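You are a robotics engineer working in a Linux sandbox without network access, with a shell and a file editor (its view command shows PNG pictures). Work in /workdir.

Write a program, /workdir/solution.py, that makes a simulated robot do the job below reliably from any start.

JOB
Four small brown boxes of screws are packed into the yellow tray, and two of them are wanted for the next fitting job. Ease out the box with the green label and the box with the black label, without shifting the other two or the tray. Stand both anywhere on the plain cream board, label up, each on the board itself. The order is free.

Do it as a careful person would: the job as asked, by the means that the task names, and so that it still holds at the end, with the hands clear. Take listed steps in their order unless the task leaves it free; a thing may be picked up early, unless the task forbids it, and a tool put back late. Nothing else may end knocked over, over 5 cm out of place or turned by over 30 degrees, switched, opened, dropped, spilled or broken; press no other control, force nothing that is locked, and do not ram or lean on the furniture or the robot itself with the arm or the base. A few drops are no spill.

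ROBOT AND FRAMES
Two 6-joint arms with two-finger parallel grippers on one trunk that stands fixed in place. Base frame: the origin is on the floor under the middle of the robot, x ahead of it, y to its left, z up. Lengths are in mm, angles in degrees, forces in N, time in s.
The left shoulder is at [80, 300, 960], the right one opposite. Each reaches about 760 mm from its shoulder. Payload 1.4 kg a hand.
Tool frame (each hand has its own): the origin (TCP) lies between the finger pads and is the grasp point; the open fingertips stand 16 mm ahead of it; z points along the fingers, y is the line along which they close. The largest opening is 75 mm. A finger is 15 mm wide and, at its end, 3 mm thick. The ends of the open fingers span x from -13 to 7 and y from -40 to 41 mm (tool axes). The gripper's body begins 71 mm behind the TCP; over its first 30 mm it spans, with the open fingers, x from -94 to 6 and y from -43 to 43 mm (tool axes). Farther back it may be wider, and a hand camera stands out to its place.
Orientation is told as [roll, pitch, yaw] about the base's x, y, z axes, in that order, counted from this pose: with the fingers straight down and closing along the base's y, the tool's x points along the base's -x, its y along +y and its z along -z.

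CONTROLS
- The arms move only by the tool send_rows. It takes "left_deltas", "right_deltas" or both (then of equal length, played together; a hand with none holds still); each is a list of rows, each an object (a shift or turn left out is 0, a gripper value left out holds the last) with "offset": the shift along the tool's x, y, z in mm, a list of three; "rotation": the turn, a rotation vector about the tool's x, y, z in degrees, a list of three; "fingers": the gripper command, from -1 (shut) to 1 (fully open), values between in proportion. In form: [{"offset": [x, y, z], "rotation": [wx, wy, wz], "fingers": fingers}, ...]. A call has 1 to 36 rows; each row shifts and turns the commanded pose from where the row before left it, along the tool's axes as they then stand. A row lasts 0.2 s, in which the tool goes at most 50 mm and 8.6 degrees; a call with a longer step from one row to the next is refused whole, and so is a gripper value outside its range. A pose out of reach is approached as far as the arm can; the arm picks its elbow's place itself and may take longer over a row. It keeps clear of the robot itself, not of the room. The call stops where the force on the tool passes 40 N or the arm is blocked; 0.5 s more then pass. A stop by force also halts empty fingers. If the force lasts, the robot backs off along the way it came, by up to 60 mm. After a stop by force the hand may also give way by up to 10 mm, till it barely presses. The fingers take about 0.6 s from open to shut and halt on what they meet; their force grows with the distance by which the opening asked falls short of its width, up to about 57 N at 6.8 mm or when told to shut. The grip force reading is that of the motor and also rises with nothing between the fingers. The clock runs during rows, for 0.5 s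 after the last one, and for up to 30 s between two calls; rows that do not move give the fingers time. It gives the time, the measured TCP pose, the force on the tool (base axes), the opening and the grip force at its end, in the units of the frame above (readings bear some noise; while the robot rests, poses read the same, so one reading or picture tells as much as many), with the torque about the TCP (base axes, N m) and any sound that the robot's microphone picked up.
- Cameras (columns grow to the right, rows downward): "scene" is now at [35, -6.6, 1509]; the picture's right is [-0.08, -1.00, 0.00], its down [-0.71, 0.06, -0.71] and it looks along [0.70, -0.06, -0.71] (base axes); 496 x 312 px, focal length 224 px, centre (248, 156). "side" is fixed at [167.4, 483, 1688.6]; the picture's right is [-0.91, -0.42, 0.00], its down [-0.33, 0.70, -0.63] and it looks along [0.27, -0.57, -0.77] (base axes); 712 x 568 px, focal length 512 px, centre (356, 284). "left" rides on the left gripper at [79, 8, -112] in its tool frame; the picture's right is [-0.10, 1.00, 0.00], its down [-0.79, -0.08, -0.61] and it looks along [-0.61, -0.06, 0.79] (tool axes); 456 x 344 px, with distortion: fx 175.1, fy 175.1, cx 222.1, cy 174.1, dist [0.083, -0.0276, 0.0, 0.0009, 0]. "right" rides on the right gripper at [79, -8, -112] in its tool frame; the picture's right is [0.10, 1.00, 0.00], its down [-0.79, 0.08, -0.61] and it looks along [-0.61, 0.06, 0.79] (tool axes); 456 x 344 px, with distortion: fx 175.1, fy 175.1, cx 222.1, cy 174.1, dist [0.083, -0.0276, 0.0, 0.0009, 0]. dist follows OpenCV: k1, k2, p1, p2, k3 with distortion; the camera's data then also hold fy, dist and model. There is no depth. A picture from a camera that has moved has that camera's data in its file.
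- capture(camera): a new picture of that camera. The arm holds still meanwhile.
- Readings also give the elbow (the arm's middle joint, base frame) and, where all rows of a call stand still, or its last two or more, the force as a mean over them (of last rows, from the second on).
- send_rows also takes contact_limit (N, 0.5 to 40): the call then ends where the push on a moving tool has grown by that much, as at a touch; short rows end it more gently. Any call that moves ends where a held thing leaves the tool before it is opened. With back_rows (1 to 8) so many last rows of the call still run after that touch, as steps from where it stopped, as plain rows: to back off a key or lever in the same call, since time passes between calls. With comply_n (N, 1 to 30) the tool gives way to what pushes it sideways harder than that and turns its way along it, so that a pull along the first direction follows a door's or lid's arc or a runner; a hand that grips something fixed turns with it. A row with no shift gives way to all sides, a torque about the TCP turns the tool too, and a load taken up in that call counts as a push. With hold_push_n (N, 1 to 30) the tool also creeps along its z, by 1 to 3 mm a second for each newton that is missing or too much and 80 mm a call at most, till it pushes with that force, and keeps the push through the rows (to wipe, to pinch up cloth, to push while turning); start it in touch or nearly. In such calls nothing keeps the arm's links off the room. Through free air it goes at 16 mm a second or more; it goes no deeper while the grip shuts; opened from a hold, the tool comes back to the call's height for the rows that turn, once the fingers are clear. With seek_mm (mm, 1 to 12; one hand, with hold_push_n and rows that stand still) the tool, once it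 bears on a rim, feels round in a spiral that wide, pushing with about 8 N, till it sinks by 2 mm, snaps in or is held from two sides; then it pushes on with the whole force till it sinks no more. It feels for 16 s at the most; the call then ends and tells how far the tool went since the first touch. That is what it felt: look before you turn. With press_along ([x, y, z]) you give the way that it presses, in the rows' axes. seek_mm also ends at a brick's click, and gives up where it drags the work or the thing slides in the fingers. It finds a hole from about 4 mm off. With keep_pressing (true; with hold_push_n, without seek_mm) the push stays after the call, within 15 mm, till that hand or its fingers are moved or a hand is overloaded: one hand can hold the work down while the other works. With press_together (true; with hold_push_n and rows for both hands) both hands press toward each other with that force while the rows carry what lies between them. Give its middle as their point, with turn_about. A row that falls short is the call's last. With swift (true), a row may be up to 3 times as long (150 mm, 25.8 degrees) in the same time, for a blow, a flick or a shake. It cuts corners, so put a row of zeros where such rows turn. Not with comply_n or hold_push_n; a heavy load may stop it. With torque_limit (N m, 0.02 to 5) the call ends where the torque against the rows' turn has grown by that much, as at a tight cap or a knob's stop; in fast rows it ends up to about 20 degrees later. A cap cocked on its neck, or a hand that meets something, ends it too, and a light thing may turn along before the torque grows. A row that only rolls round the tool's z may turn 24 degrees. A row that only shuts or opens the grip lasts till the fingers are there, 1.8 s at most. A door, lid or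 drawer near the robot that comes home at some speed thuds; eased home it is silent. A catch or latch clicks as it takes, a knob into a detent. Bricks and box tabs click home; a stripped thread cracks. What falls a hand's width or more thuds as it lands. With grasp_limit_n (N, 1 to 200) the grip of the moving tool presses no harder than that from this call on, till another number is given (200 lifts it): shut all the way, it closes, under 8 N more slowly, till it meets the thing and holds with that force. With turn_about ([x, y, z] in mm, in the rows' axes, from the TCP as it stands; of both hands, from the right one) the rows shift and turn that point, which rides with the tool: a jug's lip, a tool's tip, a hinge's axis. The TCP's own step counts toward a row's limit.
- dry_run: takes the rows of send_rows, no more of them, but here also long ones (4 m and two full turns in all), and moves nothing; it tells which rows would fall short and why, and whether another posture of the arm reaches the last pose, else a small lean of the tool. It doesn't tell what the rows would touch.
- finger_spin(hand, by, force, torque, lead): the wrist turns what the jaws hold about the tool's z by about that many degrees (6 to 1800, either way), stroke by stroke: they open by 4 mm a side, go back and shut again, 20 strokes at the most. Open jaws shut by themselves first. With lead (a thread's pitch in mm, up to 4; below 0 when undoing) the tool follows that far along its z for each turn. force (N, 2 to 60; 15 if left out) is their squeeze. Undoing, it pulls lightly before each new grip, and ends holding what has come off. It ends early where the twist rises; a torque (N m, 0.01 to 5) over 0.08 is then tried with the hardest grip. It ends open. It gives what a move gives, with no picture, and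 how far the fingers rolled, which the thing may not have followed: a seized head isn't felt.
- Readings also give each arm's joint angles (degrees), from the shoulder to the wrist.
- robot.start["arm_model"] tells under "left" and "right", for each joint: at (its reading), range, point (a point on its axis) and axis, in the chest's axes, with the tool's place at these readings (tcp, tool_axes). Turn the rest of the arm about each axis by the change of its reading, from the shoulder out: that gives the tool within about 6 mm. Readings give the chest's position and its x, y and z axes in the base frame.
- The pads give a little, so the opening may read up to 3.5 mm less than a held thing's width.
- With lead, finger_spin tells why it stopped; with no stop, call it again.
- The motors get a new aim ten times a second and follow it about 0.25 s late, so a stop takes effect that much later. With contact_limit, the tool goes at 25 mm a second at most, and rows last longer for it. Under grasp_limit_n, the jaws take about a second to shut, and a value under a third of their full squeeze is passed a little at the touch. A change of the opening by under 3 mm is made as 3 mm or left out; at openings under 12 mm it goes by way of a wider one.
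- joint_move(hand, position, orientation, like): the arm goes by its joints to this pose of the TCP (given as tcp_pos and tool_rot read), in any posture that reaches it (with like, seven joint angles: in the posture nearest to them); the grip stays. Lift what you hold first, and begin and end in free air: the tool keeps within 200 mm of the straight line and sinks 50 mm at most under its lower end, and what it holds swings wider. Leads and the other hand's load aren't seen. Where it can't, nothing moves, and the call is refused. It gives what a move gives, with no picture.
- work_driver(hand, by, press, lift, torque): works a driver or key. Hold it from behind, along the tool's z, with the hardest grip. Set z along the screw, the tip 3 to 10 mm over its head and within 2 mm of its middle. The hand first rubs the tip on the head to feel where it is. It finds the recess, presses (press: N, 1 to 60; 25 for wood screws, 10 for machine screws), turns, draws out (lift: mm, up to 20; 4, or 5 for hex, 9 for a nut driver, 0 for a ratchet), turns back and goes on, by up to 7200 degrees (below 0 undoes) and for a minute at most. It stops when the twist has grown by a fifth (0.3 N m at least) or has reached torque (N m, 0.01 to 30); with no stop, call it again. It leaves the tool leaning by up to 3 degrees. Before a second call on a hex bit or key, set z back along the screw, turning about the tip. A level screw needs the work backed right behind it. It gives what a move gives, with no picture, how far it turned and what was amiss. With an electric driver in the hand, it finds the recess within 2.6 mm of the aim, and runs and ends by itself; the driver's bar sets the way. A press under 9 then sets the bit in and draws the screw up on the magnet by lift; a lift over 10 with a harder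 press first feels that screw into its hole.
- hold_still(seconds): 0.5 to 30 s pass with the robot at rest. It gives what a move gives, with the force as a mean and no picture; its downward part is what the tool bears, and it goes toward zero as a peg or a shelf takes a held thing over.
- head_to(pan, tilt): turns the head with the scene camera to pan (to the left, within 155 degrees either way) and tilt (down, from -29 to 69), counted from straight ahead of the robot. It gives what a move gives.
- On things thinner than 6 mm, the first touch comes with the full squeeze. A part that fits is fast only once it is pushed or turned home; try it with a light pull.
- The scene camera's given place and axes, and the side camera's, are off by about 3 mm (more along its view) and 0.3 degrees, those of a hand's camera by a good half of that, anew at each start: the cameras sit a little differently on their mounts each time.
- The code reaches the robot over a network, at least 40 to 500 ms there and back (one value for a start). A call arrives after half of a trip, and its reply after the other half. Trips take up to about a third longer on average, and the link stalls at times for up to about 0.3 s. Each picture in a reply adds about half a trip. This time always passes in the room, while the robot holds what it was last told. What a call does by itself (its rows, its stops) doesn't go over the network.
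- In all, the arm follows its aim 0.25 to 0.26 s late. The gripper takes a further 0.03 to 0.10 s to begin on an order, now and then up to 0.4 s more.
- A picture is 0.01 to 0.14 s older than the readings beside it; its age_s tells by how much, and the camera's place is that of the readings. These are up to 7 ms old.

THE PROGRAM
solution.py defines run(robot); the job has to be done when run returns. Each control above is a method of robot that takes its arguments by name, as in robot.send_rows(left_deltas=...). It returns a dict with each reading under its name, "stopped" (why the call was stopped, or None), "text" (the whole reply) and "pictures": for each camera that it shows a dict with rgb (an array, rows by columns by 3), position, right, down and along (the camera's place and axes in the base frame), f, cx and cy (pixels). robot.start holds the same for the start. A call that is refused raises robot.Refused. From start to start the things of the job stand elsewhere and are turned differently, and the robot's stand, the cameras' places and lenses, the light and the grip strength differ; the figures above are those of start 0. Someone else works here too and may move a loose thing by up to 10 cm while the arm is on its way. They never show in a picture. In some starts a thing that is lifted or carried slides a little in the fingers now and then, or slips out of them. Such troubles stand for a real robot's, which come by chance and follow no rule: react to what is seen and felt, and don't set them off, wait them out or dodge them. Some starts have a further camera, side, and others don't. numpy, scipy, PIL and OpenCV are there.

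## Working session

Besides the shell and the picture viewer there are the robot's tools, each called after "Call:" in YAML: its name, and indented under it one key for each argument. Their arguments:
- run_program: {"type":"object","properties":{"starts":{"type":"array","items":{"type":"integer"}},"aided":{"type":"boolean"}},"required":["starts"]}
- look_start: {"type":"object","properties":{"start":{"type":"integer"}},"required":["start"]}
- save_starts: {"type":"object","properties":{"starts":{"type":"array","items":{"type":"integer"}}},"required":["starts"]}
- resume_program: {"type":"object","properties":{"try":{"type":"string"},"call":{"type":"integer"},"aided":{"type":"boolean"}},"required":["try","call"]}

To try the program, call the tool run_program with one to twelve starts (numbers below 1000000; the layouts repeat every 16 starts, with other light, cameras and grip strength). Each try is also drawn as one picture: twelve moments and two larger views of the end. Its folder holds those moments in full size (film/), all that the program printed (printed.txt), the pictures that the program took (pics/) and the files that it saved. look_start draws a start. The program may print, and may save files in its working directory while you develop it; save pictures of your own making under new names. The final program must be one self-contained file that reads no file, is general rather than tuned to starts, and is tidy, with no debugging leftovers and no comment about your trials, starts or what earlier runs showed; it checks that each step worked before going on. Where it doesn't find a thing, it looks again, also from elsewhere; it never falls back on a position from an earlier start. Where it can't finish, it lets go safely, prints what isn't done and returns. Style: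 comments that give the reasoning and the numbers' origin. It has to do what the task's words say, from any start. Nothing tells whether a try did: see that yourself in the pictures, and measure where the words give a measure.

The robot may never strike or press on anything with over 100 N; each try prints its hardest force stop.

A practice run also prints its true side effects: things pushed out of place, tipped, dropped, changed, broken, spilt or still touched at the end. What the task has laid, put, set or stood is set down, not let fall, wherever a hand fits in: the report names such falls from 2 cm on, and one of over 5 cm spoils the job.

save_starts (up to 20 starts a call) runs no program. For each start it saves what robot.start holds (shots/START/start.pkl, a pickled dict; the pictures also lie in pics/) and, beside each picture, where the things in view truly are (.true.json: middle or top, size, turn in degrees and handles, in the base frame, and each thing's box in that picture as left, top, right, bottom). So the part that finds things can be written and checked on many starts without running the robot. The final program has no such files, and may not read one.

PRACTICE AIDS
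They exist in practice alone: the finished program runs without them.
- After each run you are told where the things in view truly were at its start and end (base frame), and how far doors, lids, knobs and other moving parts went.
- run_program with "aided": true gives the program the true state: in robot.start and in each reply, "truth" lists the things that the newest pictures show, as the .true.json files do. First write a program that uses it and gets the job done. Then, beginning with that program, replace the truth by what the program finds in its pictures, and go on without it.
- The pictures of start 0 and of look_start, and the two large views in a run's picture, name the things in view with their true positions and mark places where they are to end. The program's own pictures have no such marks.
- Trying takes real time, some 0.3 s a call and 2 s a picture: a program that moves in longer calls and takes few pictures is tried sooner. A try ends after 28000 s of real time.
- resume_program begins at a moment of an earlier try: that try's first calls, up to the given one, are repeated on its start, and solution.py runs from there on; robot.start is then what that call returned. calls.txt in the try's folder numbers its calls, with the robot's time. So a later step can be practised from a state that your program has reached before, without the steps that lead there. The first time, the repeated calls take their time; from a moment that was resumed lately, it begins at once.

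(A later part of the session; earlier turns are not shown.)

```bash
cd /workdir/dev && cat job.py
```

```text
# ---------------------------------------------------------------------------
# The job
# ---------------------------------------------------------------------------
GRIP_FORCE = 25.0  # holds the heavier box (6 N) safely; the full 57 N would crush a carton
HEADROOM = 25.0    # under a carried box: the arm may sag by 10 mm, and the box slide as far
# Ways to reach the board, from roomy to tight: the fingers' forward lean (each 5 degrees add
# 20 mm of reach, but bring the camera lower), the stretch that the arm keeps in reserve, and
# a box's distance from the board's edge and from the next box.
PLANS = ((38, 30, 20, 30), (42, 25, 16, 26), (46, 20, 14, 24), (50, 16, 12, 22), (54, 12, 10, 22),
         (57, 5, 8, 20))
TIGHT = 7.0        # the least gap for a fingertip: its 3 mm, and 2 mm of doubt either side
GOOD_MATCH = 0.7   # in the right pose three quarters or more of the edges in view are found
ROUNDS = 18        # two boxes and a last look take three; the rest are for setbacks
HAND_SLACK = [6, 6, 6, 1.7, 1.7, 1.7]  # how far the hand's error changes with posture, mm and degrees


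class Job:
    def __init__(self, robot):
        self.robot = robot
        self.hands = [Hand(robot, side) for side in ("left", "right")]
        self.hand = self.hands[1]
        self.things = {}   # what stands on the bench, by name
        self.held = None   # the box in the hand, with its pose in the tool's frame
        self.home = None   # where that box was taken from
        self.home_error = None  # the hand's error as it was measured there
        self.fallen = {}   # about where a box fell, till it has been stood on the board
        self.tries = dict.fromkeys(WANTED, 0)

    # ----- Looking -----

    def boxes(self, but=None):
        return [t for t in self.things.values() if t.name in LABEL_RGB and t.name != but]

    def support(self, place):
        """The tray or the board, whichever lies under this place; None on the bare bench."""
        return next((t for t in self.things.values() if t.name in FLOORS and t.inset(place.p) > 0), None)

    def group(self, place):
        """The names of what lies under this place and of all that stands on it too."""
        support = self.support(place)
        return [name for name, t in self.things.items() if not support or support.inset(t.pose.p) > 0]

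    def carried(self):
        return self.held.at(self.hand.pose @ self.held.pose)

    def on_board(self, name):
        return ({name, "board"} <= set(self.things)
                and self.things["board"].inset(self.things[name].outline()).min() > 0)

    def left_to_do(self):
        return [name for name in WANTED if name in self.fallen or not self.on_board(name)]

    def picture(self, camera):
        return View(self.robot.capture(camera=camera)["pictures"][camera])

    def vantages(self):
        """Pictures of the bench, from one place after another."""
        for pan, tilt in ((-3, 50), (-22, 44), (18, 56)):
            self.robot.head_to(pan=pan, tilt=tilt)
            yield self.picture("scene")
        if "side" in self.robot.start["pictures"]:
            yield self.picture("side")
        for self.hand in self.hands:
            # A lean of 15 degrees keeps the wrist off its stop at this height.
            self.hand.move(hand_pose([380, self.hand.arm.base[1] / 2, BENCH + 150], 0, 15), opening=0)
            view = self.hand.view()
            if self.things:
                self.look(list(self.things), view, far=True)
            self.park(self.hand)
            yield view

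    def survey(self):
        """Find the things afresh, and look on till all six are seen."""
        before, self.things = self.things, {}
        # What a fallen box hides, or makes hard to know, is kept as it was last seen.
        sought = {*WANTED} - {*self.fallen} if self.fallen else {*FLOORS, *LABEL_RGB}
        try:
            for view in self.vantages():
                self.things = recognise(view, self.things, before if self.fallen else {})
                if sought <= {*self.things}:
                    break
            # A box whose label shows from nowhere any more may have tipped over.
            for name in {*WANTED} & {*before} - {*self.things}:
                self.fallen.setdefault(name, before[name].pose)
        finally:
            self.things = {**before, **self.things}

    def register(self, view, name):
        """Bring the hand's pose roughly in line with the labels that its camera shows."""
        hand, box = self.hand, self.things[name]
        lids = find_lids(view, box.pose.out(UP * BOX[2] / 2), 130)
        if name in lids and abs(wrap(lids[name].yaw - box.pose.yaw)) > 90:
            # From afar a label's two ends can be mixed up; from here they cannot.
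            self.things[name] = box.at(box.pose.end_for_end())
        # A label at the rim of the searched area may match in a wrong way, and is left out.
        seen = [n for n in lids if n in self.things
                and abs(wrap(lids[n].yaw - self.things[n].pose.yaw)) < 20
                and np.linalg.norm(self.things[n].pose.p - box.pose.p) < 110]
        if name not in seen:
            raise Setback(f"the hand's camera does not show the {name} label where it was seen")
        ends = np.array([(-30, 0, 0), (30, 0, 0)])
        points = np.vstack([self.things[n].pose.out(ends + UP * BOX[2] / 2) for n in seen])
        pixels = np.vstack([view.pixels(lids[n].out(ends)) for n in seen])

        def misses(step):
            expected = view.pixels(points, hand.pose.nudged(step) @ hand.mount)
            return np.r_[(expected - pixels).ravel() / 3, step / HAND_SLACK / 1.6]

        result = least_squares(misses, np.zeros(6), loss="soft_l1")
        print("  register", seen, result.x, np.abs(result.fun).max().round(1))  # DEV
        if np.abs(misses(result.x)).max() > 3.5:
            raise Setback("the boxes are no longer where they were seen")
        hand.place_at(hand.pose.nudged(result.x))

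    def look(self, names, view=None, far=False):
        """Measure in the hand's camera how the hand, the held box and these things truly stand.

        After a `far` move the hand's error has changed, and edges are sought farther afield.
        Gives for each of the things how much of its edges matched and how much is in view.
        """
        hand = self.hand
        view = view or hand.view()
        view.camera = hand.pose @ hand.mount
        if self.held:
            # The pads keep a box square to them, but it can slide between them.
            slacks = [FIXED, [3, 0.5, 7, 0.3, 1, 0.3]]
            _, (box,), tally = fit(view, hand.pose, [self.carried()], slacks, [12, 8, 6, 4, 3, 2], tries=5)
            self.held = box.at(Pose(hand.pose.into(box.pose.p), self.held.pose.R))
            dev_show("held", view, view.camera, [box], tally, hand)  # DEV
            print("  held", self.held.pose.p, rotvec(self.held.pose.R))  # DEV
            cv2.fillConvexPoly(view.free, silhouette(view, box), 0)
        # First the hand alone, then the things as well, by as much as they may be off (mm).
        for spans, tries, loose in [([8, 6, 4, 3], 1, 0.7), ([22, 16, 12, 8, 6, 4, 3], 16, 2)][far:]:
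            things = [self.things[name] for name in names]
            pose, _, _ = fit(view, hand.pose, things, [HAND_SLACK] + [FIXED] * len(things), spans, tries)
            slacks = [HAND_SLACK] + [loose_by(loose, 0.7 * loose)] * len(things)
            pose, things, tally = fit(view, pose, things, slacks, [5, 4, 3, 2, 2] if loose > 1 else [3, 2, 2])
            dev_show("far" if loose > 1 else "look", view, pose @ hand.mount, things, tally, hand)  # DEV
            if share(tally.sum(0)) > GOOD_MATCH:
                break
        hand.place_at(pose)
        view.camera = pose @ hand.mount
        self.things.update(zip(names, things))
        return dict(zip(names, tally))

    # ----- Planning -----

    def spot(self, box, grip, plan):
        """Where to stand the box so that the other wanted one has room too, or None.

        `grip` is the hand's pose in the box's frame.
        """
        _, reserve, edge, gap = plan
        board, arm, tip = self.things["board"], self.hand.arm, np.sign(box.turns)
        others = [other.outline() for other in self.boxes(but=box.name)]
        spots = []
        for u, v, swing in itertools.product(range(-48, 49, 4), range(-132, 133, 4), (0, -15, 15)):
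            p = board.pose.out([u, v, board.half[2] + box.half[2]])
            there = box.at(level(p, arm.heading(p) + swing - grip.yaw))
            hand = there.pose.shifted(UP * HEADROOM) @ grip
            if arm.reserve(hand) > reserve and board.inset(there.outline()).min() > edge:
                # The camera trails low, 140 mm behind the fingers, and needs its own room.
                camera = level(hand.p, hand.yaw).out(CORNERS * (60, 20, 0) - (100, 0, 0))
                # So does the hand beside a box that is to be tipped up: 56 mm, and better 130.
                room = there.pose.out(CORNERS * (box.half + (0, 28 * abs(tip), 0)) - (0, 28 * tip, 0))
                apart = min([75] + [clearance(np.array([room, camera]), other).min() for other in others])
                if apart > gap:
                    merit = arm.reserve(hand) - abs(swing) / 5 + 3 * apart * abs(tip)
                    spots.append((merit, there.pose, room, camera))
        spots.sort(key=lambda s: -s[0])
        if tip or set(self.left_to_do()) <= {box.name}:
            return spots[0][1] if spots else None
        # The first box goes beyond the second's place, so that nothing is carried over it.
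        shapes = np.array([s[2:] for s in spots])
        way = np.array([np.linalg.norm(s[1].p - self.home.p) for s in spots])
        for i in range(1, len(spots)):
            first, second = np.where(way[i] > way[:i], [[i] * i, range(i)], [range(i), [i] * i])
            free = clearance(shapes[first, :1], shapes[second]).min(1) > gap + 6
            if free.any():
                return spots[first[free.argmax()]][1]
        return None

    def outward(self, pose):
        """The pose, with its x pointing away from the arm."""
        return pose if abs(wrap(pose.yaw - self.hand.arm.heading(pose.p))) < 90 else pose.end_for_end()

    def slot(self, name):
        """The middle of a box's top, and the gaps left and right of it."""
        box = self.things[name]
        top = self.outward(box.pose @ level(UP * box.half[2], 0))
        # A leaning finger passes the top's edge between 35 mm before its middle and 10 mm beyond.
        sides = top.out([[(u, side * box.half[1], 0) for u in (-35, -12, 10)] for side in (1, -1)])
        gaps = [-other.inset(sides).max(1) for other in self.boxes(but=name) if other.top > box.pose.p[2]]
        return top, np.min(gaps + [(30, 30)], axis=0)

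    def grip_pose(self, name, tilt, above=None):
        """The hand's pose for gripping a box, or so far `above` its top, and its opening.

        The fingers are wedges. Their tips enter in the middle of the gaps; then they keep close
        to the box, rather than to its neighbours, and go as deep as the gaps let them.
        """
        top, gaps = self.slot(name)
        play = np.clip((gaps - 4) / 2, 1, 5)
        if above is None:
            play = np.minimum(play, 1.5)
            along = np.interp(-np.clip(gaps.min() - 4.5, 5, 9), -WEDGE[1], WEDGE[0])
            above = along * np.cos(np.radians(tilt)) + 6 * np.sin(np.radians(tilt))
        # The pads bear 4 mm ahead of the TCP, and so over the box's middle.
        pose = top @ hand_pose([-4, (play[0] - play[1]) / 2, above], 0, tilt)
        return pose, 2 * self.things[name].half[1] + play.sum()

    # ----- Moving -----

    def park(self, hand):
        """Raise the hand and swing it outward, out of the head camera's view of the work."""
        outward = np.sign(hand.arm.base[1])
        rest = hand_pose(hand.arm.base + (190, outward * 170, 80), outward * 35, 15)
        if np.linalg.norm(rest.p - hand.pose.p) > 30:
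            hand.move(hand.pose.shifted(UP * max(0, BENCH + 120 - hand.pose.p[2])), rest, opening=0)
        if hand.adrift:
            hand.anchor()

    def hover(self, top):
        """A picture from above and behind a box's top, whence it shows past the shut fingers."""
        hand = self.hand
        heading = hand.arm.heading(top.p)
        top = level(top.p, heading + np.clip(wrap(top.yaw - heading, 180), -25, 25))
        # More lean reaches farther, but brings the camera lower, so the hand then stays higher.
        for tilt, above in ((27, 80), (35, 95), (43, 110)):
            vantage = top @ hand_pose([-59, 0, above], 0, tilt)
            lack = 25 - hand.arm.reserve(vantage)
            if lack < 15:
                break
        hand.move(vantage.shifted(-top.R[:, 0] * max(0, lack)), opening=0)
        view = hand.view()
        if not hand.calibrated:
            hand.calibrate(view)
        return view

    def seek(self, name):
        """Find a box that has fallen. It may lie aslant, on its side or on another box."""
        box, place = self.things.pop(name, None), self.fallen[name]
        for along, across in ((-50, 40), (50, -40), (0, 90), (0, 0)):
            near = level([*place.p[:2], BENCH + BOARD[2] + BOX[2]], place.yaw)
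            view = self.hover(near)
            self.look(list(self.things), view, far=True)
            box = find_fallen(view, name, near, self.things, box)
            # A find counts only in the middle of the view, where a label could not be hidden.
            if box and np.linalg.norm((box.pose.p - near.p)[:2]) < 25:
                self.things[name], self.fallen[name] = box, box.pose
                return
            place = box.pose if box else self.fallen[name].nudged([along, across, 0, 0, 0, 0])
        raise Setback(f"the {name} box is not found where it fell")

    def approach(self, name):
        """Bring the better placed hand over a box and find the box anew; gives the lean to grip it with."""
        place = self.fallen.get(name) or self.things[name].pose
        self.hand = min(self.hands, key=lambda hand: hand.arm.strain(place))
        if name in self.fallen:
            self.seek(name)
        else:
            view = self.hover(self.slot(name)[0])
            self.register(view, name)
            self.check(name, view, far=True)
        print("  gaps", self.slot(name)[1])  # DEV
        box = self.things[name]
        self.home = box.pose
        for plan in PLANS:
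            tilt, reserve = plan[:2]
            over, _ = self.grip_pose(name, tilt, 80)
            if self.hand.arm.reserve(over) > reserve and self.spot(box, hand_pose(UP * BOX[2] / 2, 0, tilt), plan):
                print("  plan", name, plan)  # DEV
                return tilt
        raise Setback(f"the {name} box and a free place on the board are not both within reach")

    def check(self, name, view=None, far=False):
        """Look at a box and what is round it, and make sure that it is still there."""
        if share(self.look(self.group(self.things[name].pose), view, far)[name]) < 0.55:
            raise Setback(f"the {name} box is no longer where it was seen")

    def ease_aside(self, name, tilt):
        """Drag a box away from a neighbour that leaves no room for a finger, by its top."""
        hand = self.hand
        top, gaps = self.slot(name)
        # The fingers go some 7 mm before the box follows: the joints have play, and the tips give.
        side, way = np.sign(gaps[0] - gaps[1]), min(abs(gaps[0] - gaps[1]) / 2, 10) + 7
        # The shut fingers, 17 mm lower than the TCP, bear near the tight edge: it does not tip so.
        touch = top @ hand_pose([-4, -18 * side, 17], 0, tilt)
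        hand.engaged = True
        hand.move(touch.shifted(UP * 18), speed=120)
        self.check(name, far=True)
        hand.move(touch.shifted(UP * 3), speed=40)
        hand.move(touch, speed=30, load=-7)
        start, across = hand.pose, side * top.R[:, 1]
        for lead in range(14, 50, 4):  # the soft arm lags by up to 25 mm behind such a pull
            hand.move(start.shifted(across * lead), speed=30)
            print("  drag", lead, difference(hand.pose, start), round(hand.weigh(), 1))  # DEV
            if (hand.pose.p - start.p) @ across > way:
                break
        hand.move(hand.pose, speed=30, load=0)

    def grip(self, name, tilt):
        """Grip a box between its neighbours, checking the hand's place at each step down."""
        hand = self.hand
        # The fingertips are 16 mm lower than the TCP: clear of the lid, at it, in the gaps, home.
        heights, stage, opening, landings = (36, 23, 8, None), 0, 0, 0
        hand.engaged = True
        for step in range(14):
            goal, wanted = self.grip_pose(name, tilt, heights[stage])
            if abs(wanted - opening) > 3:  # the least change that the gripper makes
                opening = wanted
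            hand.move(goal, opening=opening, speed=50 if step else 120)
            self.check(name, far=not step)
            goal, _ = self.grip_pose(name, tilt, heights[stage])
            miss = (hand.pose.p - goal.p) @ self.things[name].pose.R
            print("  miss", heights[stage], miss, rotvec(hand.pose.R @ goal.R.T), round(opening, 1))  # DEV
            if stage > 1 and miss[2] > 7:
                # A finger has landed on a lid: up again, rather than drag it, and once only.
                stage, landings = 1, landings + 1
            elif (np.abs(miss) < ((8, 5, 6), (5, 1.5, 4), (5, 2, 4), (5, 3, 2.5))[stage]).all():
                stage += 1
            if stage == len(heights) or landings > 1:
                break
        if stage < len(heights):
            raise Setback(f"the fingers do not get round the {name} box")

        hand.set_opening(0, grasp_limit_n=GRIP_FORCE)
        if not hand.holds_box:
            raise Setback(f"the fingers did not shut on the {name} box")
        box = self.things[name]
        if name in self.fallen and not -4 < hand.gap - 2 * box.half[1] < 1.5:
            # The opening tells a box's width from its height more surely than a picture does.
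            self.things[name] = Thing(name, BOX, box.pose, {0: -1, -1: 0, 1: 2, 2: 1}[box.turns])
        self.check(name)
        box = self.things.pop(name)
        self.held = box.at(hand.pose.inverse() @ box.pose)
        self.home, self.home_error = box.pose, hand.error
        print("  held", self.held.pose.p, rotvec(self.held.pose.R))  # DEV

    def lift(self):
        """Take up the box's weight bit by bit, so that it does not jump, and draw it straight up."""
        hand = self.hand
        start = hand.pose
        for load in np.arange(2.5, 11, 1.5):
            self.shift(start.shifted(UP * 4), load=load)
            print("  lift miss", difference(hand.pose, start), "load", load, round(hand.weigh(), 1))  # DEV
            if hand.pose.p[2] > start.p[2] + 5:
                break
        else:
            raise Setback(f"the {self.held.name} box does not come up")
        hand.load = hand.weigh()
        hand.move(start.shifted(UP * (self.passing_height(self.held.at(self.home)) - self.home.p[2])), speed=50)
        hand.load = hand.weigh()
        print("  lift miss", difference(hand.pose, start), "load", round(hand.load, 1))  # DEV
        self.look(self.group(self.home))

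    def passing_height(self, box):
        """How high the box's middle has to be here to clear what lies under it or close by."""
        tops = [t.top for t in self.things.values() if clearance(box.outline(), t.outline()) < 20]
        return max([BENCH] + tops) + HEADROOM + box.half[2]

    def carry(self, goal):
        """Take the held box to above `goal`, level and just clear of whatever lies on the way."""
        start = self.carried().pose
        path = [between(level(start.p, start.yaw), goal, share) for share in np.linspace(0, 1, 25)]
        places = np.array([pose.p for pose in path])
        heights = np.array([self.passing_height(self.held.at(pose)) for pose in path])
        # It climbs and sinks on ramps, which the soft arm can follow.
        apart = np.linalg.norm(places[:, None, :2] - places[:, :2], axis=2)
        places[:, 2] = (heights - 0.7 * apart).max(1)
        grip = self.held.pose.inverse()
        self.hand.move(*[Pose(p, pose.R) @ grip for p, pose in zip(places, path)], speed=110)

    def set_down(self, spot):
        """Bring the held box to `spot`, stand it there and let go."""
        there, support = self.held.at(spot), self.support(spot)
        # It may be off by what keeps it on its support and leaves a finger's room beside it.
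        room = [clearance(there.outline(), other.outline()) - 11 for other in self.boxes()]
        room += [support.inset(there.outline()).min() - 3] if support else []
        tolerance = max(4, min([12] + room))
        self.carry(spot)
        for attempt in range(7):
            matched, seen = sum(self.look(self.group(spot), far=not attempt).values())
            if seen - matched > max((1 - GOOD_MATCH) * seen, 6):  # a few pieces prove nothing
                raise Setback("the place for the box is no longer where it was seen")
            box = self.carried()
            aside = np.linalg.norm((box.outline() - there.outline())[:, :2], axis=1).max()
            low = box.foot < there.foot + 8
            print("  box miss", difference(box.pose, spot), "aside", aside.round(1), "tol", round(tolerance, 1), "weigh", round(self.hand.weigh(), 1))  # DEV
            if low and aside < tolerance:
                return self.release()
            if not low and abs(self.hand.weigh() - self.hand.load) > 2.5:  # more than friction explains
                self.hand.load = self.hand.weigh()
            # Down only from nearly above the spot, and never sideways along the support.
            down = not low and aside < tolerance + 4
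            height = spot.p[2] - 2 if down else self.passing_height(there)
            self.shift(Pose([*spot.p[:2], height], spot.R) @ self.held.pose.inverse())
        raise Setback("the box does not get to its place")

    def shift(self, pose, load=None):
        """A short move with a box. Under a load the robot may take its lag for a block and stop."""
        try:
            self.hand.move(pose, speed=45, load=load)
        except Setback:
            if not self.hand.holds_box:
                raise

    def release(self):
        """Lower the box till something bears it and a newton more, and only then open."""
        hand = self.hand
        start = hand.pose
        for depth in range(2, 100, 6):
            self.shift(start.shifted(UP * -depth), load=-1.5)
            print("  borne", round(hand.weigh(), 1), difference(hand.pose, start))  # DEV
            if hand.weigh() < 0 or start.p[2] - hand.pose.p[2] < depth - 8:
                break
        self.shift(hand.pose, load=0)
        # In the row's 14 mm gaps a finger has only 2 mm to spare.
        crowded = any(clearance(self.carried().outline(), other.outline()) < 17 for other in self.boxes())
        hand.set_opening(BOX[1] + (4 if crowded else 8))
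        box = self.carried()
        self.things[box.name], self.held = box.at(level(box.pose.p, box.pose.yaw)), None

    def tip_up(self, spot):
        """Roll a box that does not stand label up past its balance, and let it down from its edge.

        A quarter turn would bring a finger under it. The balance lies at 43 or 47 degrees; at 56
        its middle is 10 mm higher than when flat, and the lower finger clears the board by as much.
        """
        hand = self.hand
        self.fallen[self.held.name] = spot
        self.carry(spot)
        leaning = spot.rolled(56 * np.sign(self.held.turns)).shifted(UP * 10)
        self.set_down(leaning)
        # The hand lies low beside the box now, so it rises as soon as the fingers are off it.
        off = hand.pose.shifted(22 * leaning.R[:, 2])
        hand.move(off, off.shifted(UP * 35), speed=60)

    # ----- The whole -----

    def clear(self):
        """Open an empty hand, draw it up and back out of any gap, and park both."""
        hand = self.hand
        if self.held:
            self.fallen[self.held.name] = self.carried().pose
        self.held, hand.load = None, 0.0
        if hand.engaged:
            if BOX[1] / 2 < hand.gap < BOX[1] + 2:
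                hand.set_opening(BOX[1] + 4)
            # Out along the jaws' faces, which are not upright round a box that leans.
            back = turn(UP * hand.pose.yaw) @ (-1, 0, 0)
            out = hand.pose.shifted(30 * np.cross(hand.pose.R[:, 1], back) + 15 * back)
            hand.move(out, out.shifted(UP * 40 + 65 * back), speed=90)
            hand.engaged = False
        for each in self.hands:
            each.error = IDENTITY
            self.park(each)

    def free_spot(self):
        grip = self.held.pose.inverse()
        spot = next(filter(None, (self.spot(self.held, grip, plan) for plan in PLANS)), None)
        if not spot:
            raise Setback("no free place on the board is within reach")
        print("  spot", spot.p, round(spot.yaw), "reserve", round(self.hand.arm.reserve(spot @ grip)))  # DEV
        return spot

    def put_back(self):
        """Stand a box that is still in the hand where it came from."""
        if self.held and self.hand.holds_box:
            self.hand.error = self.home_error
            self.set_down(self.home)

    def step(self):
        """Begin with empty hands and a fresh look, and take the next box to the board.

        Gives False when none is left.
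        """
        self.put_back()
        self.clear()
        self.survey()
        if not self.left_to_do():
            return False
        # A fallen box comes first, as it may lie in the other's way. One that keeps failing waits.
        name = min(self.left_to_do(), key=lambda n: (n not in self.fallen, self.tries[n] // 4))
        self.tries[name] += 1
        missing = {*FLOORS, name} - {*self.things, *self.fallen}
        if missing:
            raise Setback("not found: " + ", ".join(sorted(missing)))
        tilt = self.approach(name)
        gaps = self.slot(name)[1]
        if gaps.min() < TIGHT < gaps.mean() - 1:
            self.ease_aside(name, tilt)
            return True
        self.grip(name, tilt)
        self.lift()
        if self.held.turns:
            self.tip_up(self.free_spot())
        else:
            self.set_down(self.free_spot())
            self.fallen.pop(name, None)
        return True

    def wind_up(self):
        """Put a box that is still in the hand back, or else down where it is, and draw back."""
        self.attempt(self.put_back)
        if self.held and self.hand.holds_box:
            self.attempt(self.release)
        self.attempt(self.clear)
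        self.attempt(self.survey)

    def attempt(self, action):
        """What the action returns, or None if it meets with a setback."""
        try:
            return action()
        except (Setback, self.robot.Refused) as why:
            print("Setback:", why)
            return None


def run(robot):
    job = Job(robot)
    for _ in range(ROUNDS):
        if job.attempt(job.step) is False:
            break
    else:
        job.wind_up()
    undone = job.left_to_do()
    for name in undone:
        print(f"Not done: the box with the {name} label was not seen standing on the board.")
    if not undone:
        print("Done: both boxes stand on the board.")
```

```bash
cd /workdir/dev && cat hand.py && cat devtail.py x_drop.py mkres.py x_res.py
```

```text
# ---------------------------------------------------------------------------
# The arm and its hand
# ---------------------------------------------------------------------------
FINGERS_DOWN = np.diag([-1.0, 1.0, -1.0])
FULL_OPENING = 75.0
# The joints act as springs of 80 (arm) and 10 (wrist) N m a radian, and friction holds
# each at rest within this many degrees of its command. Both follow from how far the
# joint readings trail the command, with and without a load. A newton at the fingers
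# pulls them down by some 6 mm, so a box of screws has to be allowed for.
STIFFNESS = np.array([80.0, 80.0, 80.0, 10.0, 10.0, 10.0])
FRICTION = np.array([0.3, 0.7, 0.6, 0.5, 0.4, 0.25])
# Half width of the two shut fingers (second row) along the tool's z (first row),
# measured in the hand camera on their face toward it, at tool x = 6.
WEDGE = np.array([[-43.0, -33.0, -23.0, -13.0, -3.0, 7.0], [20.7, 16.0, 11.2, 7.0, 5.0, 3.2]])


class Setback(Exception):
    """A step did not work out; the job goes on from a fresh look."""


def hand_pose(p, yaw, tilt):
    """Jaws level, fingers pointing down and leaning forward by `tilt`."""
    return Pose(p, turn(UP * yaw) @ turn([0, -tilt, 0]) @ FINGERS_DOWN)


def between(a, b, share):
    return Pose(a.p + share * (b.p - a.p), a.R @ turn(share * rotvec(a.R.T @ b.R)))


def difference(goal, now):
    return np.r_[goal.p - now.p, rotvec(goal.R @ now.R.T)]


class Arm:
    """The geometry of one arm, from the robot's own model of it."""

    def __init__(self, start, side):
        model = {key: np.array(value) for key, value in start["arm_model"][side].items()}
        self.used = model["range"][:, 0] < model["range"][:, 1]
        self.zero = model["at"][self.used]
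        self.points = model["point"][self.used] + start["chest position"]
        self.axes = [axis / np.linalg.norm(axis) for axis in model["axis"][self.used]]
        self.tool = Pose(model["tcp"] + start["chest position"], frame(model["tool_axes"]))
        base, shoulder, elbow, wrist, _, roll = self.points
        self.base = np.array([base[0], base[1], shoulder[2]])
        self.shoulder_out = np.linalg.norm(shoulder - self.base)
        self.length = np.linalg.norm(elbow - shoulder) + np.linalg.norm(wrist - elbow)
        # The hand swings sideways about a knuckle, where the last two axes cross. The
        # wrist's pitch axis lies `wrist_back` behind that and `wrist_up` toward the hand's back.
        knuckle = roll + self.axes[5] * ((self.points[4] - roll) @ self.axes[5])
        self.knuckle = self.tool.into(knuckle)
        self.wrist_up = abs((wrist - knuckle) @ self.axes[4])
        self.wrist_back = np.sqrt(np.sum((wrist - knuckle) ** 2) - self.wrist_up ** 2)

    def forward(self, angles):
        """The tool's pose, and how it shifts and turns for one degree of each joint."""
        link, hinges = IDENTITY, []
        for angle, point, axis in zip(angles - self.zero, self.points, self.axes):
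            hinges.append((link.out(point), link.R @ axis))
            swing = turn(axis * angle)
            link = link @ Pose(point - swing @ point, swing)
        tool = link @ self.tool
        return tool, np.transpose([np.r_[np.radians(np.cross(axis, tool.p - point)), axis]
                                   for point, axis in hinges])

    def solve(self, pose, angles):
        """The joint angles for `pose`, by damped Newton steps from `angles`."""
        for _ in range(12):
            tool, rates = self.forward(angles)
            step = np.linalg.solve(rates.T @ rates + 0.002 * np.eye(6), rates.T @ difference(pose, tool))
            angles = angles + np.clip(step, -8, 8)
            if np.abs(step).max() < 0.005:
                break
        return angles

    def sag(self, angles):
        """The degrees by which each joint must lead to bear one newton at the fingers."""
        lever = np.degrees(self.forward(angles)[1][2]) / 1000
        return np.degrees(lever / STIFFNESS)

    def reserve(self, pose):
        """How much of the arm's stretch is left at this pose (mm)."""
        x, y, up = pose.out(self.knuckle) - self.base
        out = np.hypot(x, y)
        lean = np.arctan2(pose.R[:2, 2] @ (x, y) / out, -pose.R[2, 2])
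        sin, cos = np.sin(lean), np.cos(lean)
        return self.length - np.hypot(out - self.shoulder_out - self.wrist_back * sin + self.wrist_up * cos,
                                      up + self.wrist_back * cos + self.wrist_up * sin)

    def heading(self, point):
        """The yaw at which the hand points straight outward at this place."""
        return np.degrees(np.arctan2(point[1] - self.base[1], point[0] - self.base[0]))

    def strain(self, place):
        """How ill a box suits this arm: degrees that it lies crosswise, and mm too far off."""
        heading = self.heading(place.p)
        return abs(wrap(place.yaw - heading, 180)) + max(0, 30 - self.reserve(hand_pose(place.p, heading, 38)))


class Hand:
    """One arm's hand. `read` is what its motors tell, `pose` where it truly is."""

    def __init__(self, robot, side):
        self.robot, self.side, self.arm = robot, side, Arm(robot.start, side)
        self.note(robot.start)
        self.aim = self.read
        self.error = IDENTITY
        self.load = 0.0
        self.nominal_mount = self.read.inverse() @ View(robot.start["pictures"][side]).camera
        self.mount = self.nominal_mount
        self.calibrated = False
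        self.engaged = False  # whether the fingers may be down among the things
        self.adrift = False   # whether `aim`, the robot's commanded pose, is known only roughly

    def note(self, reply):
        self.reply = reply
        lean = Rotation.from_euler("xyz", reply[self.side + "_tool_rot"], degrees=True)
        self.read = Pose(reply[self.side + "_tcp_pos"], lean.as_matrix() @ FINGERS_DOWN)
        self.angles = np.array(reply[self.side + "_joint angles"])[self.arm.used]
        self.gap = reply[self.side + "_finger_gap"]
        self.squeeze = reply[self.side + "_finger_force"]

    @property
    def holds_box(self):
        """The pads give, so the opening reads up to 3.5 mm under the box's width or height."""
        return self.squeeze > 8 and BOX[2] - 4 < self.gap < BOX[1] + 3

    @property
    def pose(self):
        return self.read @ self.error

    def place_at(self, pose):
        """Take note that the hand was seen to be at `pose`."""
        # The motors and the head camera are each off by 15 mm at most.
        if np.linalg.norm(pose.p - self.read.p) > 40:
            raise Setback("the things have been moved")
        self.error = self.read.inverse() @ pose

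    def send(self, rows, **limits):
        for first in range(0, len(rows), 36):
            reply = self.robot.send_rows(**{self.side + "_deltas": rows[first:first + 36]}, **limits)
            self.note(reply)
            if reply["stopped"]:
                self.aim = self.read
                raise Setback(reply["stopped"])
            if "out of reach" in reply["text"]:
                # The remaining rows were dropped, and the command leads by the load alone.
                angles, _ = self.leads()
                self.aim, _ = self.arm.forward(angles + self.load * self.arm.sag(angles))
                self.adrift = True
                raise Setback("a pose is out of the arm's reach")

    def anchor(self):
        """In free air, command the present pose outright: rows only ever add to the command."""
        position, orientation, like = (self.reply[f"{self.side}_{key}"]
                                       for key in ("tcp_pos", "tool_rot", "joint angles"))
        self.aim, self.adrift = self.read, False
        self.note(self.robot.joint_move(hand=self.side, position=position, orientation=orientation, like=like))
        print("  anchor", difference(self.read, self.aim), self.reply["text"][:200])  # DEV

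    def leads(self):
        """The joint angles, and by how much the command is ahead of each."""
        angles = self.arm.solve(self.read, self.angles)
        return angles, self.arm.solve(self.aim, angles) - angles

    def weigh(self):
        """The load that best explains the joints' leads (N, good to about 0.7)."""
        angles, leads = self.leads()
        per_newton = self.arm.sag(angles) / FRICTION
        return per_newton @ (leads / FRICTION) / (per_newton @ per_newton)

    def move(self, *poses, speed=170, load=None, opening=None):
        """Go through these true poses, starting and ending gently; `load` is the one at the end.

        The command leads each joint by what its share of the load and its friction take.
        """
        path = [self.read, *(pose @ self.error.inverse() for pose in poses)]
        # A degree of turn counts as 6 mm, which keeps a row well under its 8.6 degrees.
        marks = np.cumsum([0] + [max(np.linalg.norm(b.p - a.p), 1e-6,
                                     6 * np.linalg.norm(rotvec(a.R.T @ b.R)))
                                 for a, b in zip(path, path[1:])])
        load = self.load if load is None else load
        strides = np.ones(int(marks[-1] / (0.2 * speed) + abs(load - self.load)) + 2)
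        strides[[0, -1]] = 0.5
        angles, leads = self.leads()
        drag = np.clip(leads - self.load * self.arm.sag(angles), -2 * FRICTION, 2 * FRICTION)
        rows = []
        for share in np.cumsum(strides) / strides.sum():
            done = share * marks[-1]
            leg = int(np.clip(np.searchsorted(marks, done) - 1, 0, len(poses) - 1))
            goal = between(path[leg], path[leg + 1], (done - marks[leg]) / (marks[leg + 1] - marks[leg]))
            change = self.arm.solve(goal, angles) - angles
            angles = angles + change
            # Three quarters of the friction, so that a joint which runs easier does not overshoot.
            # What it proved to need beyond that is kept for small corrections, and fades on the way.
            way = np.sign(change)
            drag += way * np.clip(0.75 * FRICTION - way * drag, -0.15 * np.abs(change), 6 * np.abs(change))
            borne = self.load + share * (load - self.load)
            rows += self.rows_to(self.arm.forward(angles + drag + borne * self.arm.sag(angles))[0])
        if opening is not None:
            rows[0]["fingers"] = 2 * opening / FULL_OPENING - 1
        self.load = load
        self.send(rows)

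    def rows_to(self, aim):
        """The row that takes the command to `aim`, or several if it would be too long."""
        start, rows = self.aim, []
        whole = difference(aim, start)
        count = int(max(np.linalg.norm(whole[:3]) / 48, np.linalg.norm(whole[3:]) / 8.3)) + 1
        for share in np.arange(1, count + 1) / count:
            there = between(start, aim, share)
            step, self.aim = self.aim.inverse() @ there, there
            rows.append({"offset": step.p.tolist(), "rotation": rotvec(step.R).tolist()})
        return rows

    def set_opening(self, opening, **limits):
        self.send([{"fingers": 2 * opening / FULL_OPENING - 1}, {"offset": [0, 0, 0]}], **limits)

    def view(self):
        view = View(self.robot.capture(camera=self.side)["pictures"][self.side])
        self.read = view.camera @ self.nominal_mount.inverse()
        view.camera, view.mount = self.pose @ self.mount, self.mount
        mask_hand(view, self.pose, self.gap)
        return view

    def calibrate(self, view):
        """Find how the camera sits on its mount, from the outline of the shut fingers.

        It is off by up to about 3 mm, as much as a finger has to spare between two boxes.
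        """
        z = np.arange(WEDGE[0, 0], WEDGE[0, -1])
        half = np.interp(z, *WEDGE)
        shifts = np.array([(0, y, z) for y in np.arange(-6, 6.1, 0.2)
                           for z in np.arange(-8, 8.1, 0.5)])
        light = np.log(view.rgb.mean(2) + 10)

        def light_at(y):
            points = np.stack([np.full_like(z, 6), y, z], 1) + shifts[:, None]
            return view.read(light, view.pixels(self.pose.out(points)))

        contrast = [np.clip(light_at(side * (half + 0.7)) - light_at(side * (half - 0.7)), -0.1, 0.5)
                    for side in (-1, 1)]
        best = (contrast[0] + contrast[1]).mean(1).argmax()
        print("CAL", shifts[best], contrast[0][best].mean().round(2), contrast[1][best].mean().round(2))  # DEV
        if min(side[best].mean() for side in contrast) < 0.1:
            return
        # Only the part across the line of sight can be seen, and only it matters.
        sight = np.array([6.0, 0.0, -10.0]) - self.mount.p
        shift = shifts[best] - sight * (shifts[best] @ sight) / (sight @ sight)
        self.mount, self.calibrated = self.mount.shifted(-shift), True
        view.camera, view.mount = self.pose @ self.mount, self.mount


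# ----- development only -----
import pickle, traceback
np.set_printoptions(precision=1, suppress=True, linewidth=200)
_NAMES={'box of three and a half by sixteen screws':'green','box of five by seventy screws':'black','box of four by forty screws':'purple','box of four by thirty screws':'blue','cream panel offcut':'board','parts tray':'tray'}
_LOG=[];_N=[0]
_OUT=open('dev.txt','w');_print=print
def print(*a,**k):
    _print(*a,**k,file=_OUT);_OUT.flush()
    if str(a[0]).lower().startswith(('setback','traceback','not done','done')): _print(str(' '.join(map(str,a))).replace('; the commanded pose is now the measured one','')[-300:])
_TR={}
def dev_show(tag, view, camera, things, tally, hand=None):
    _N[0]+=1
    e=''
    if hand is not None and tag!='held':
        pose=camera@hand.mount.inverse()
        e=f"err {pose.p-hand.read.p} {rotvec(pose.R@hand.read.R.T)} step {difference(pose,hand.pose)}"
    print(f" #{_N[0]} {tag} {e}",' '.join(f"{t.name}:{q[0]/max(q[1],1e-9):.2f}/{q[1]:.0f}" + (f"{t.pose.p.round()}{t.pose.yaw:.0f}" if tag=='survey' else '') for t,q in zip(things,tally) if q[1]>0))
    _LOG.append(('show',_N[0],tag,view.rgb.astype('uint8'),view.free.astype('f2'),view.focal,view.centre,view.dist,camera.p,camera.R,[(t.name,t.pose.p,t.pose.R,t.turns) for t in things],
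        dict(prior=(view.camera.p,view.camera.R),mount=(view.mount.p,view.mount.R),truth=dict(_TR),read=hand and (hand.read.p,hand.read.R))))
def dev_fits(fits):
    shown=[]
    for t,b,_ in fits:
        k=[x for x in shown if x[0].turns==b.turns and np.abs(np.r_[x[0].pose.p-b.pose.p,rotvec(x[0].pose.R.T@b.pose.R)]).max()<7]
        if k: k[0][1]+=1
        else: shown.append([b,1,t])
    for b,n,t in shown[:2]: print(f'  fallen {worth(t):.1f} {t} x{n} turns {b.turns}',b.pose.p,Rotation.from_matrix(b.pose.R).as_euler('xyz',degrees=True))
class _Spy:
    def __init__(s,r):
        s._r=r;s.start=r.start;s.Refused=r.Refused;s.T={};s.n=0;_LOG.append(('call','start',{},r.start));s.truth(r.start)
    def truth(s,r):
        for t in r.get('truth',[]):
            n=_NAMES.get(t['name'])
            if n:
                v=(t['centre'],round(wrap(t['yaw']+0.5)-0.5),t.get('tilt'))
                if s.T.get(n)!=v: print('   TRUTH',n,*v)
                s.T[n]=v;_TR[n]=t
    def __getattr__(s,name):
        f=getattr(s._r,name)
        def g(**kw):
            r=f(**kw);s.n+=1;_LOG.append(('call',name,kw,r))
            if name=='send_rows':
                side='right' if 'right_deltas' in kw else 'left'
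                snd=[l for l in r['text'].split('\n') if 'sound' in l or 'heard' in l]
                print(f"[{s.n}] t={r['clock']} {side[0]} {len(kw[side+'_deltas'])} rows",r[side+'_tcp_pos'],r[side+'_tool_rot'],'F',r[side+'_contact_force'],'gap',r[side+'_finger_gap'],r[side+'_finger_force'],'STOP '+str(r['stopped']) if r['stopped'] else '',*snd)
            s.truth(r)
            return r
        return g
_run=run
def run(robot):
    try: _run(_Spy(robot))
    except Exception: print(traceback.format_exc())
    pickle.dump(_LOG,open('log.pkl','wb'))
_DROP={208.1:('green',62),216.9:('green',80),185.2:('green',110),242.3:('green',140),215.1:('green',158),252.4:('green',172),257.3:('green',186),213.1:('green',202),231.2:('green',220),211.2:('black',72),228.9:('black',150),236.6:('black',185),
 255.5:('green',150),223.6:('green',178),218.0:('black',100),207.9:('black',200),215.2:('green',195),188.8:('black',165),211.3:('green',70),248.4:('green',125)}
_Job=Job
class Job(_Job):
    def __init__(s,r):
        super().__init__(r)
        s.drop=_DROP.get(r.start['pictures']['scene']['f']); print('Setback: DROP',s.drop)
    def carry(s,goal):
        if not s.drop or s.held.name!=s.drop[0]: return super().carry(goal)
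        hand=s.hand;send=hand.send;aim0=hand.aim;at=s.drop[1];s.drop=None
        y0=s.things['tray'].pose.into(s.carried().pose.p)[1]
        def cut(rows,**k):
            hand.send=send
            aim=aim0;d=[];aims=[]
            for r in rows:
                aim=aim.nudged(np.r_[r['offset'],r['rotation']]);aims.append(aim);d.append(y0+(aim.p-aim0.p)@s.things['tray'].pose.R[:,1])
            i=int(np.argmin(np.abs(np.array(d[:-2])-at)))
            rows=rows[:i+3];rows[i+1]['fingers']=0.9;hand.aim=aims[i+2]
            send(rows)
            hand.set_opening(0)
            raise Setback(f'dropped at {d[i]:.0f}')
        hand.send=cut
        super().carry(goal)
# python3 mkres.py RUN 'code run at the end of Job.__init__'  -> x_res.py
import sys,pickle,base64,zlib,numpy as np
st=pickle.load(open(f'/workdir/runs/{sys.argv[1]}/log.pkl','rb'))[0][3]
from vision import *
from scipy.spatial.transform import Rotation
m={}
for s in('left','right'):
    rd=Pose(st[s+'_tcp_pos'],Rotation.from_euler('xyz',st[s+'_tool_rot'],degrees=True).as_matrix()@np.diag([-1.,1,-1]))
    q=rd.inverse()@View(st['pictures'][s]).camera;m[s]=(q.p.tolist(),q.R.tolist())
open('x_res.py','w').write(f'''
_AM={st['arm_model']!r};_M={m!r};_SIDE={'side' in st['pictures']}
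_Job=Job
class Job(_Job):
    def __init__(s,r):
        r.start=dict(r.start);r.start['arm_model']=_AM
        r.start['pictures']={{c:r.capture(camera=c)['pictures'][c] for c in ('left','right')+(('side',) if _SIDE else ())}}
        super().__init__(r)
        for h in s.hands: h.mount=h.nominal_mount=Pose(*_M[h.side])
        {sys.argv[2]}
''')

_AM={'left': {'at': [0.12, 4.77, 0.0, 87.45, 87.65, 89.65, -0.2], 'range': [[-148.0, 173.0], [-88.0, 118.0], [0.0, 0.0], [2.0, 175.0], [-88.0, 88.0], [2.0, 178.0], [-118.0, 118.0]], 'point': [[60.0, 300.0, -40.9], [80.0, 299.9, 0.0], [80.0, 299.9, 0.0], [102.0, 299.9, 263.1], [349.1, 299.4, 313.5], [388.8, 299.3, 239.6], [349.3, 299.2, 204.2]], 'axis': [[0.0, 0.0, -1.0], [0.002, 1.0, 0.0], [0.0, 0.0, 0.0], [0.002, 1.0, 0.0], [0.002, 1.0, 0.0], [1.0, -0.002, 0.0022], [-0.0021, 0.0062, 1.0]], 'slides': [False, False, False, False, False, False, False], 'tcp': [305.6, 298.6, 73.1], 'tool_axes': [[-1.0, 0.0056, -0.0022], [0.0056, 1.0, -0.0062], [0.0021, -0.0062, -1.0]]}, 'right': {'at': [-36.2, 1.31, 0.0, 90.75, 87.6, 89.79, -35.93], 'range': [[-148.0, 173.0], [-88.0, 118.0], [0.0, 0.0], [2.0, 175.0], [-88.0, 88.0], [2.0, 178.0], [-118.0, 118.0]], 'point': [[60.0, -300.0, -40.9], [76.2, -311.8, 0.0], [76.2, -311.8, 0.0], [81.0, -315.3, 263.9], [280.3, -461.2, 315.1], [312.5, -484.8, 241.3], [280.9, -461.5, 205.8]], 'axis': [[0.0, 0.0, 1.0], [0.5906, 0.8069, 0.0], [0.0, 0.0, 0.0], [0.5906, 0.8069, 0.0], [0.5906, 0.8069, 0.0], [-0.8069, 0.5906, -0.0061], [0.0071, -0.0006, -1.0]], 'slides': [False, False, False, False, False, False, False], 'tcp': [237.9, -461.4, 74.5], 'tool_axes': [[-1.0, 0.0047, -0.0071], [0.0047, 1.0, -0.0005], [0.0071, -0.0006, -1.0]]}};_M={'left': ([78.84730202340882, 7.007382403055544, -111.58942403062542], [[-0.09899491619745965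, -0.7863574600600551, -0.6097884482137692], [0.9950868298038767, -0.07914458717918865, -0.059483909346190744], [-0.001485839132603691, -0.6126810584048886, 0.7903288637990752]]), 'right': ([79.07596233149101, -8.418243848109796, -112.15478300929658], [[0.09669779280456901, -0.786859598304294, -0.6095092365363546], [0.9953137816232863, 0.07651591713999084, 0.059125210654840124], [0.0001139187333505297, -0.6123702205207494, 0.7905711226966812]])};_SIDE=True
_Job=Job
class Job(_Job):
    def __init__(s,r):
        r.start=dict(r.start);r.start['arm_model']=_AM
        r.start['pictures']={c:r.capture(camera=c)['pictures'][c] for c in ('left','right')+(('side',) if _SIDE else ())}
        super().__init__(r)
        for h in s.hands: h.mount=h.nominal_mount=Pose(*_M[h.side])
        s.stood={'green'}
```

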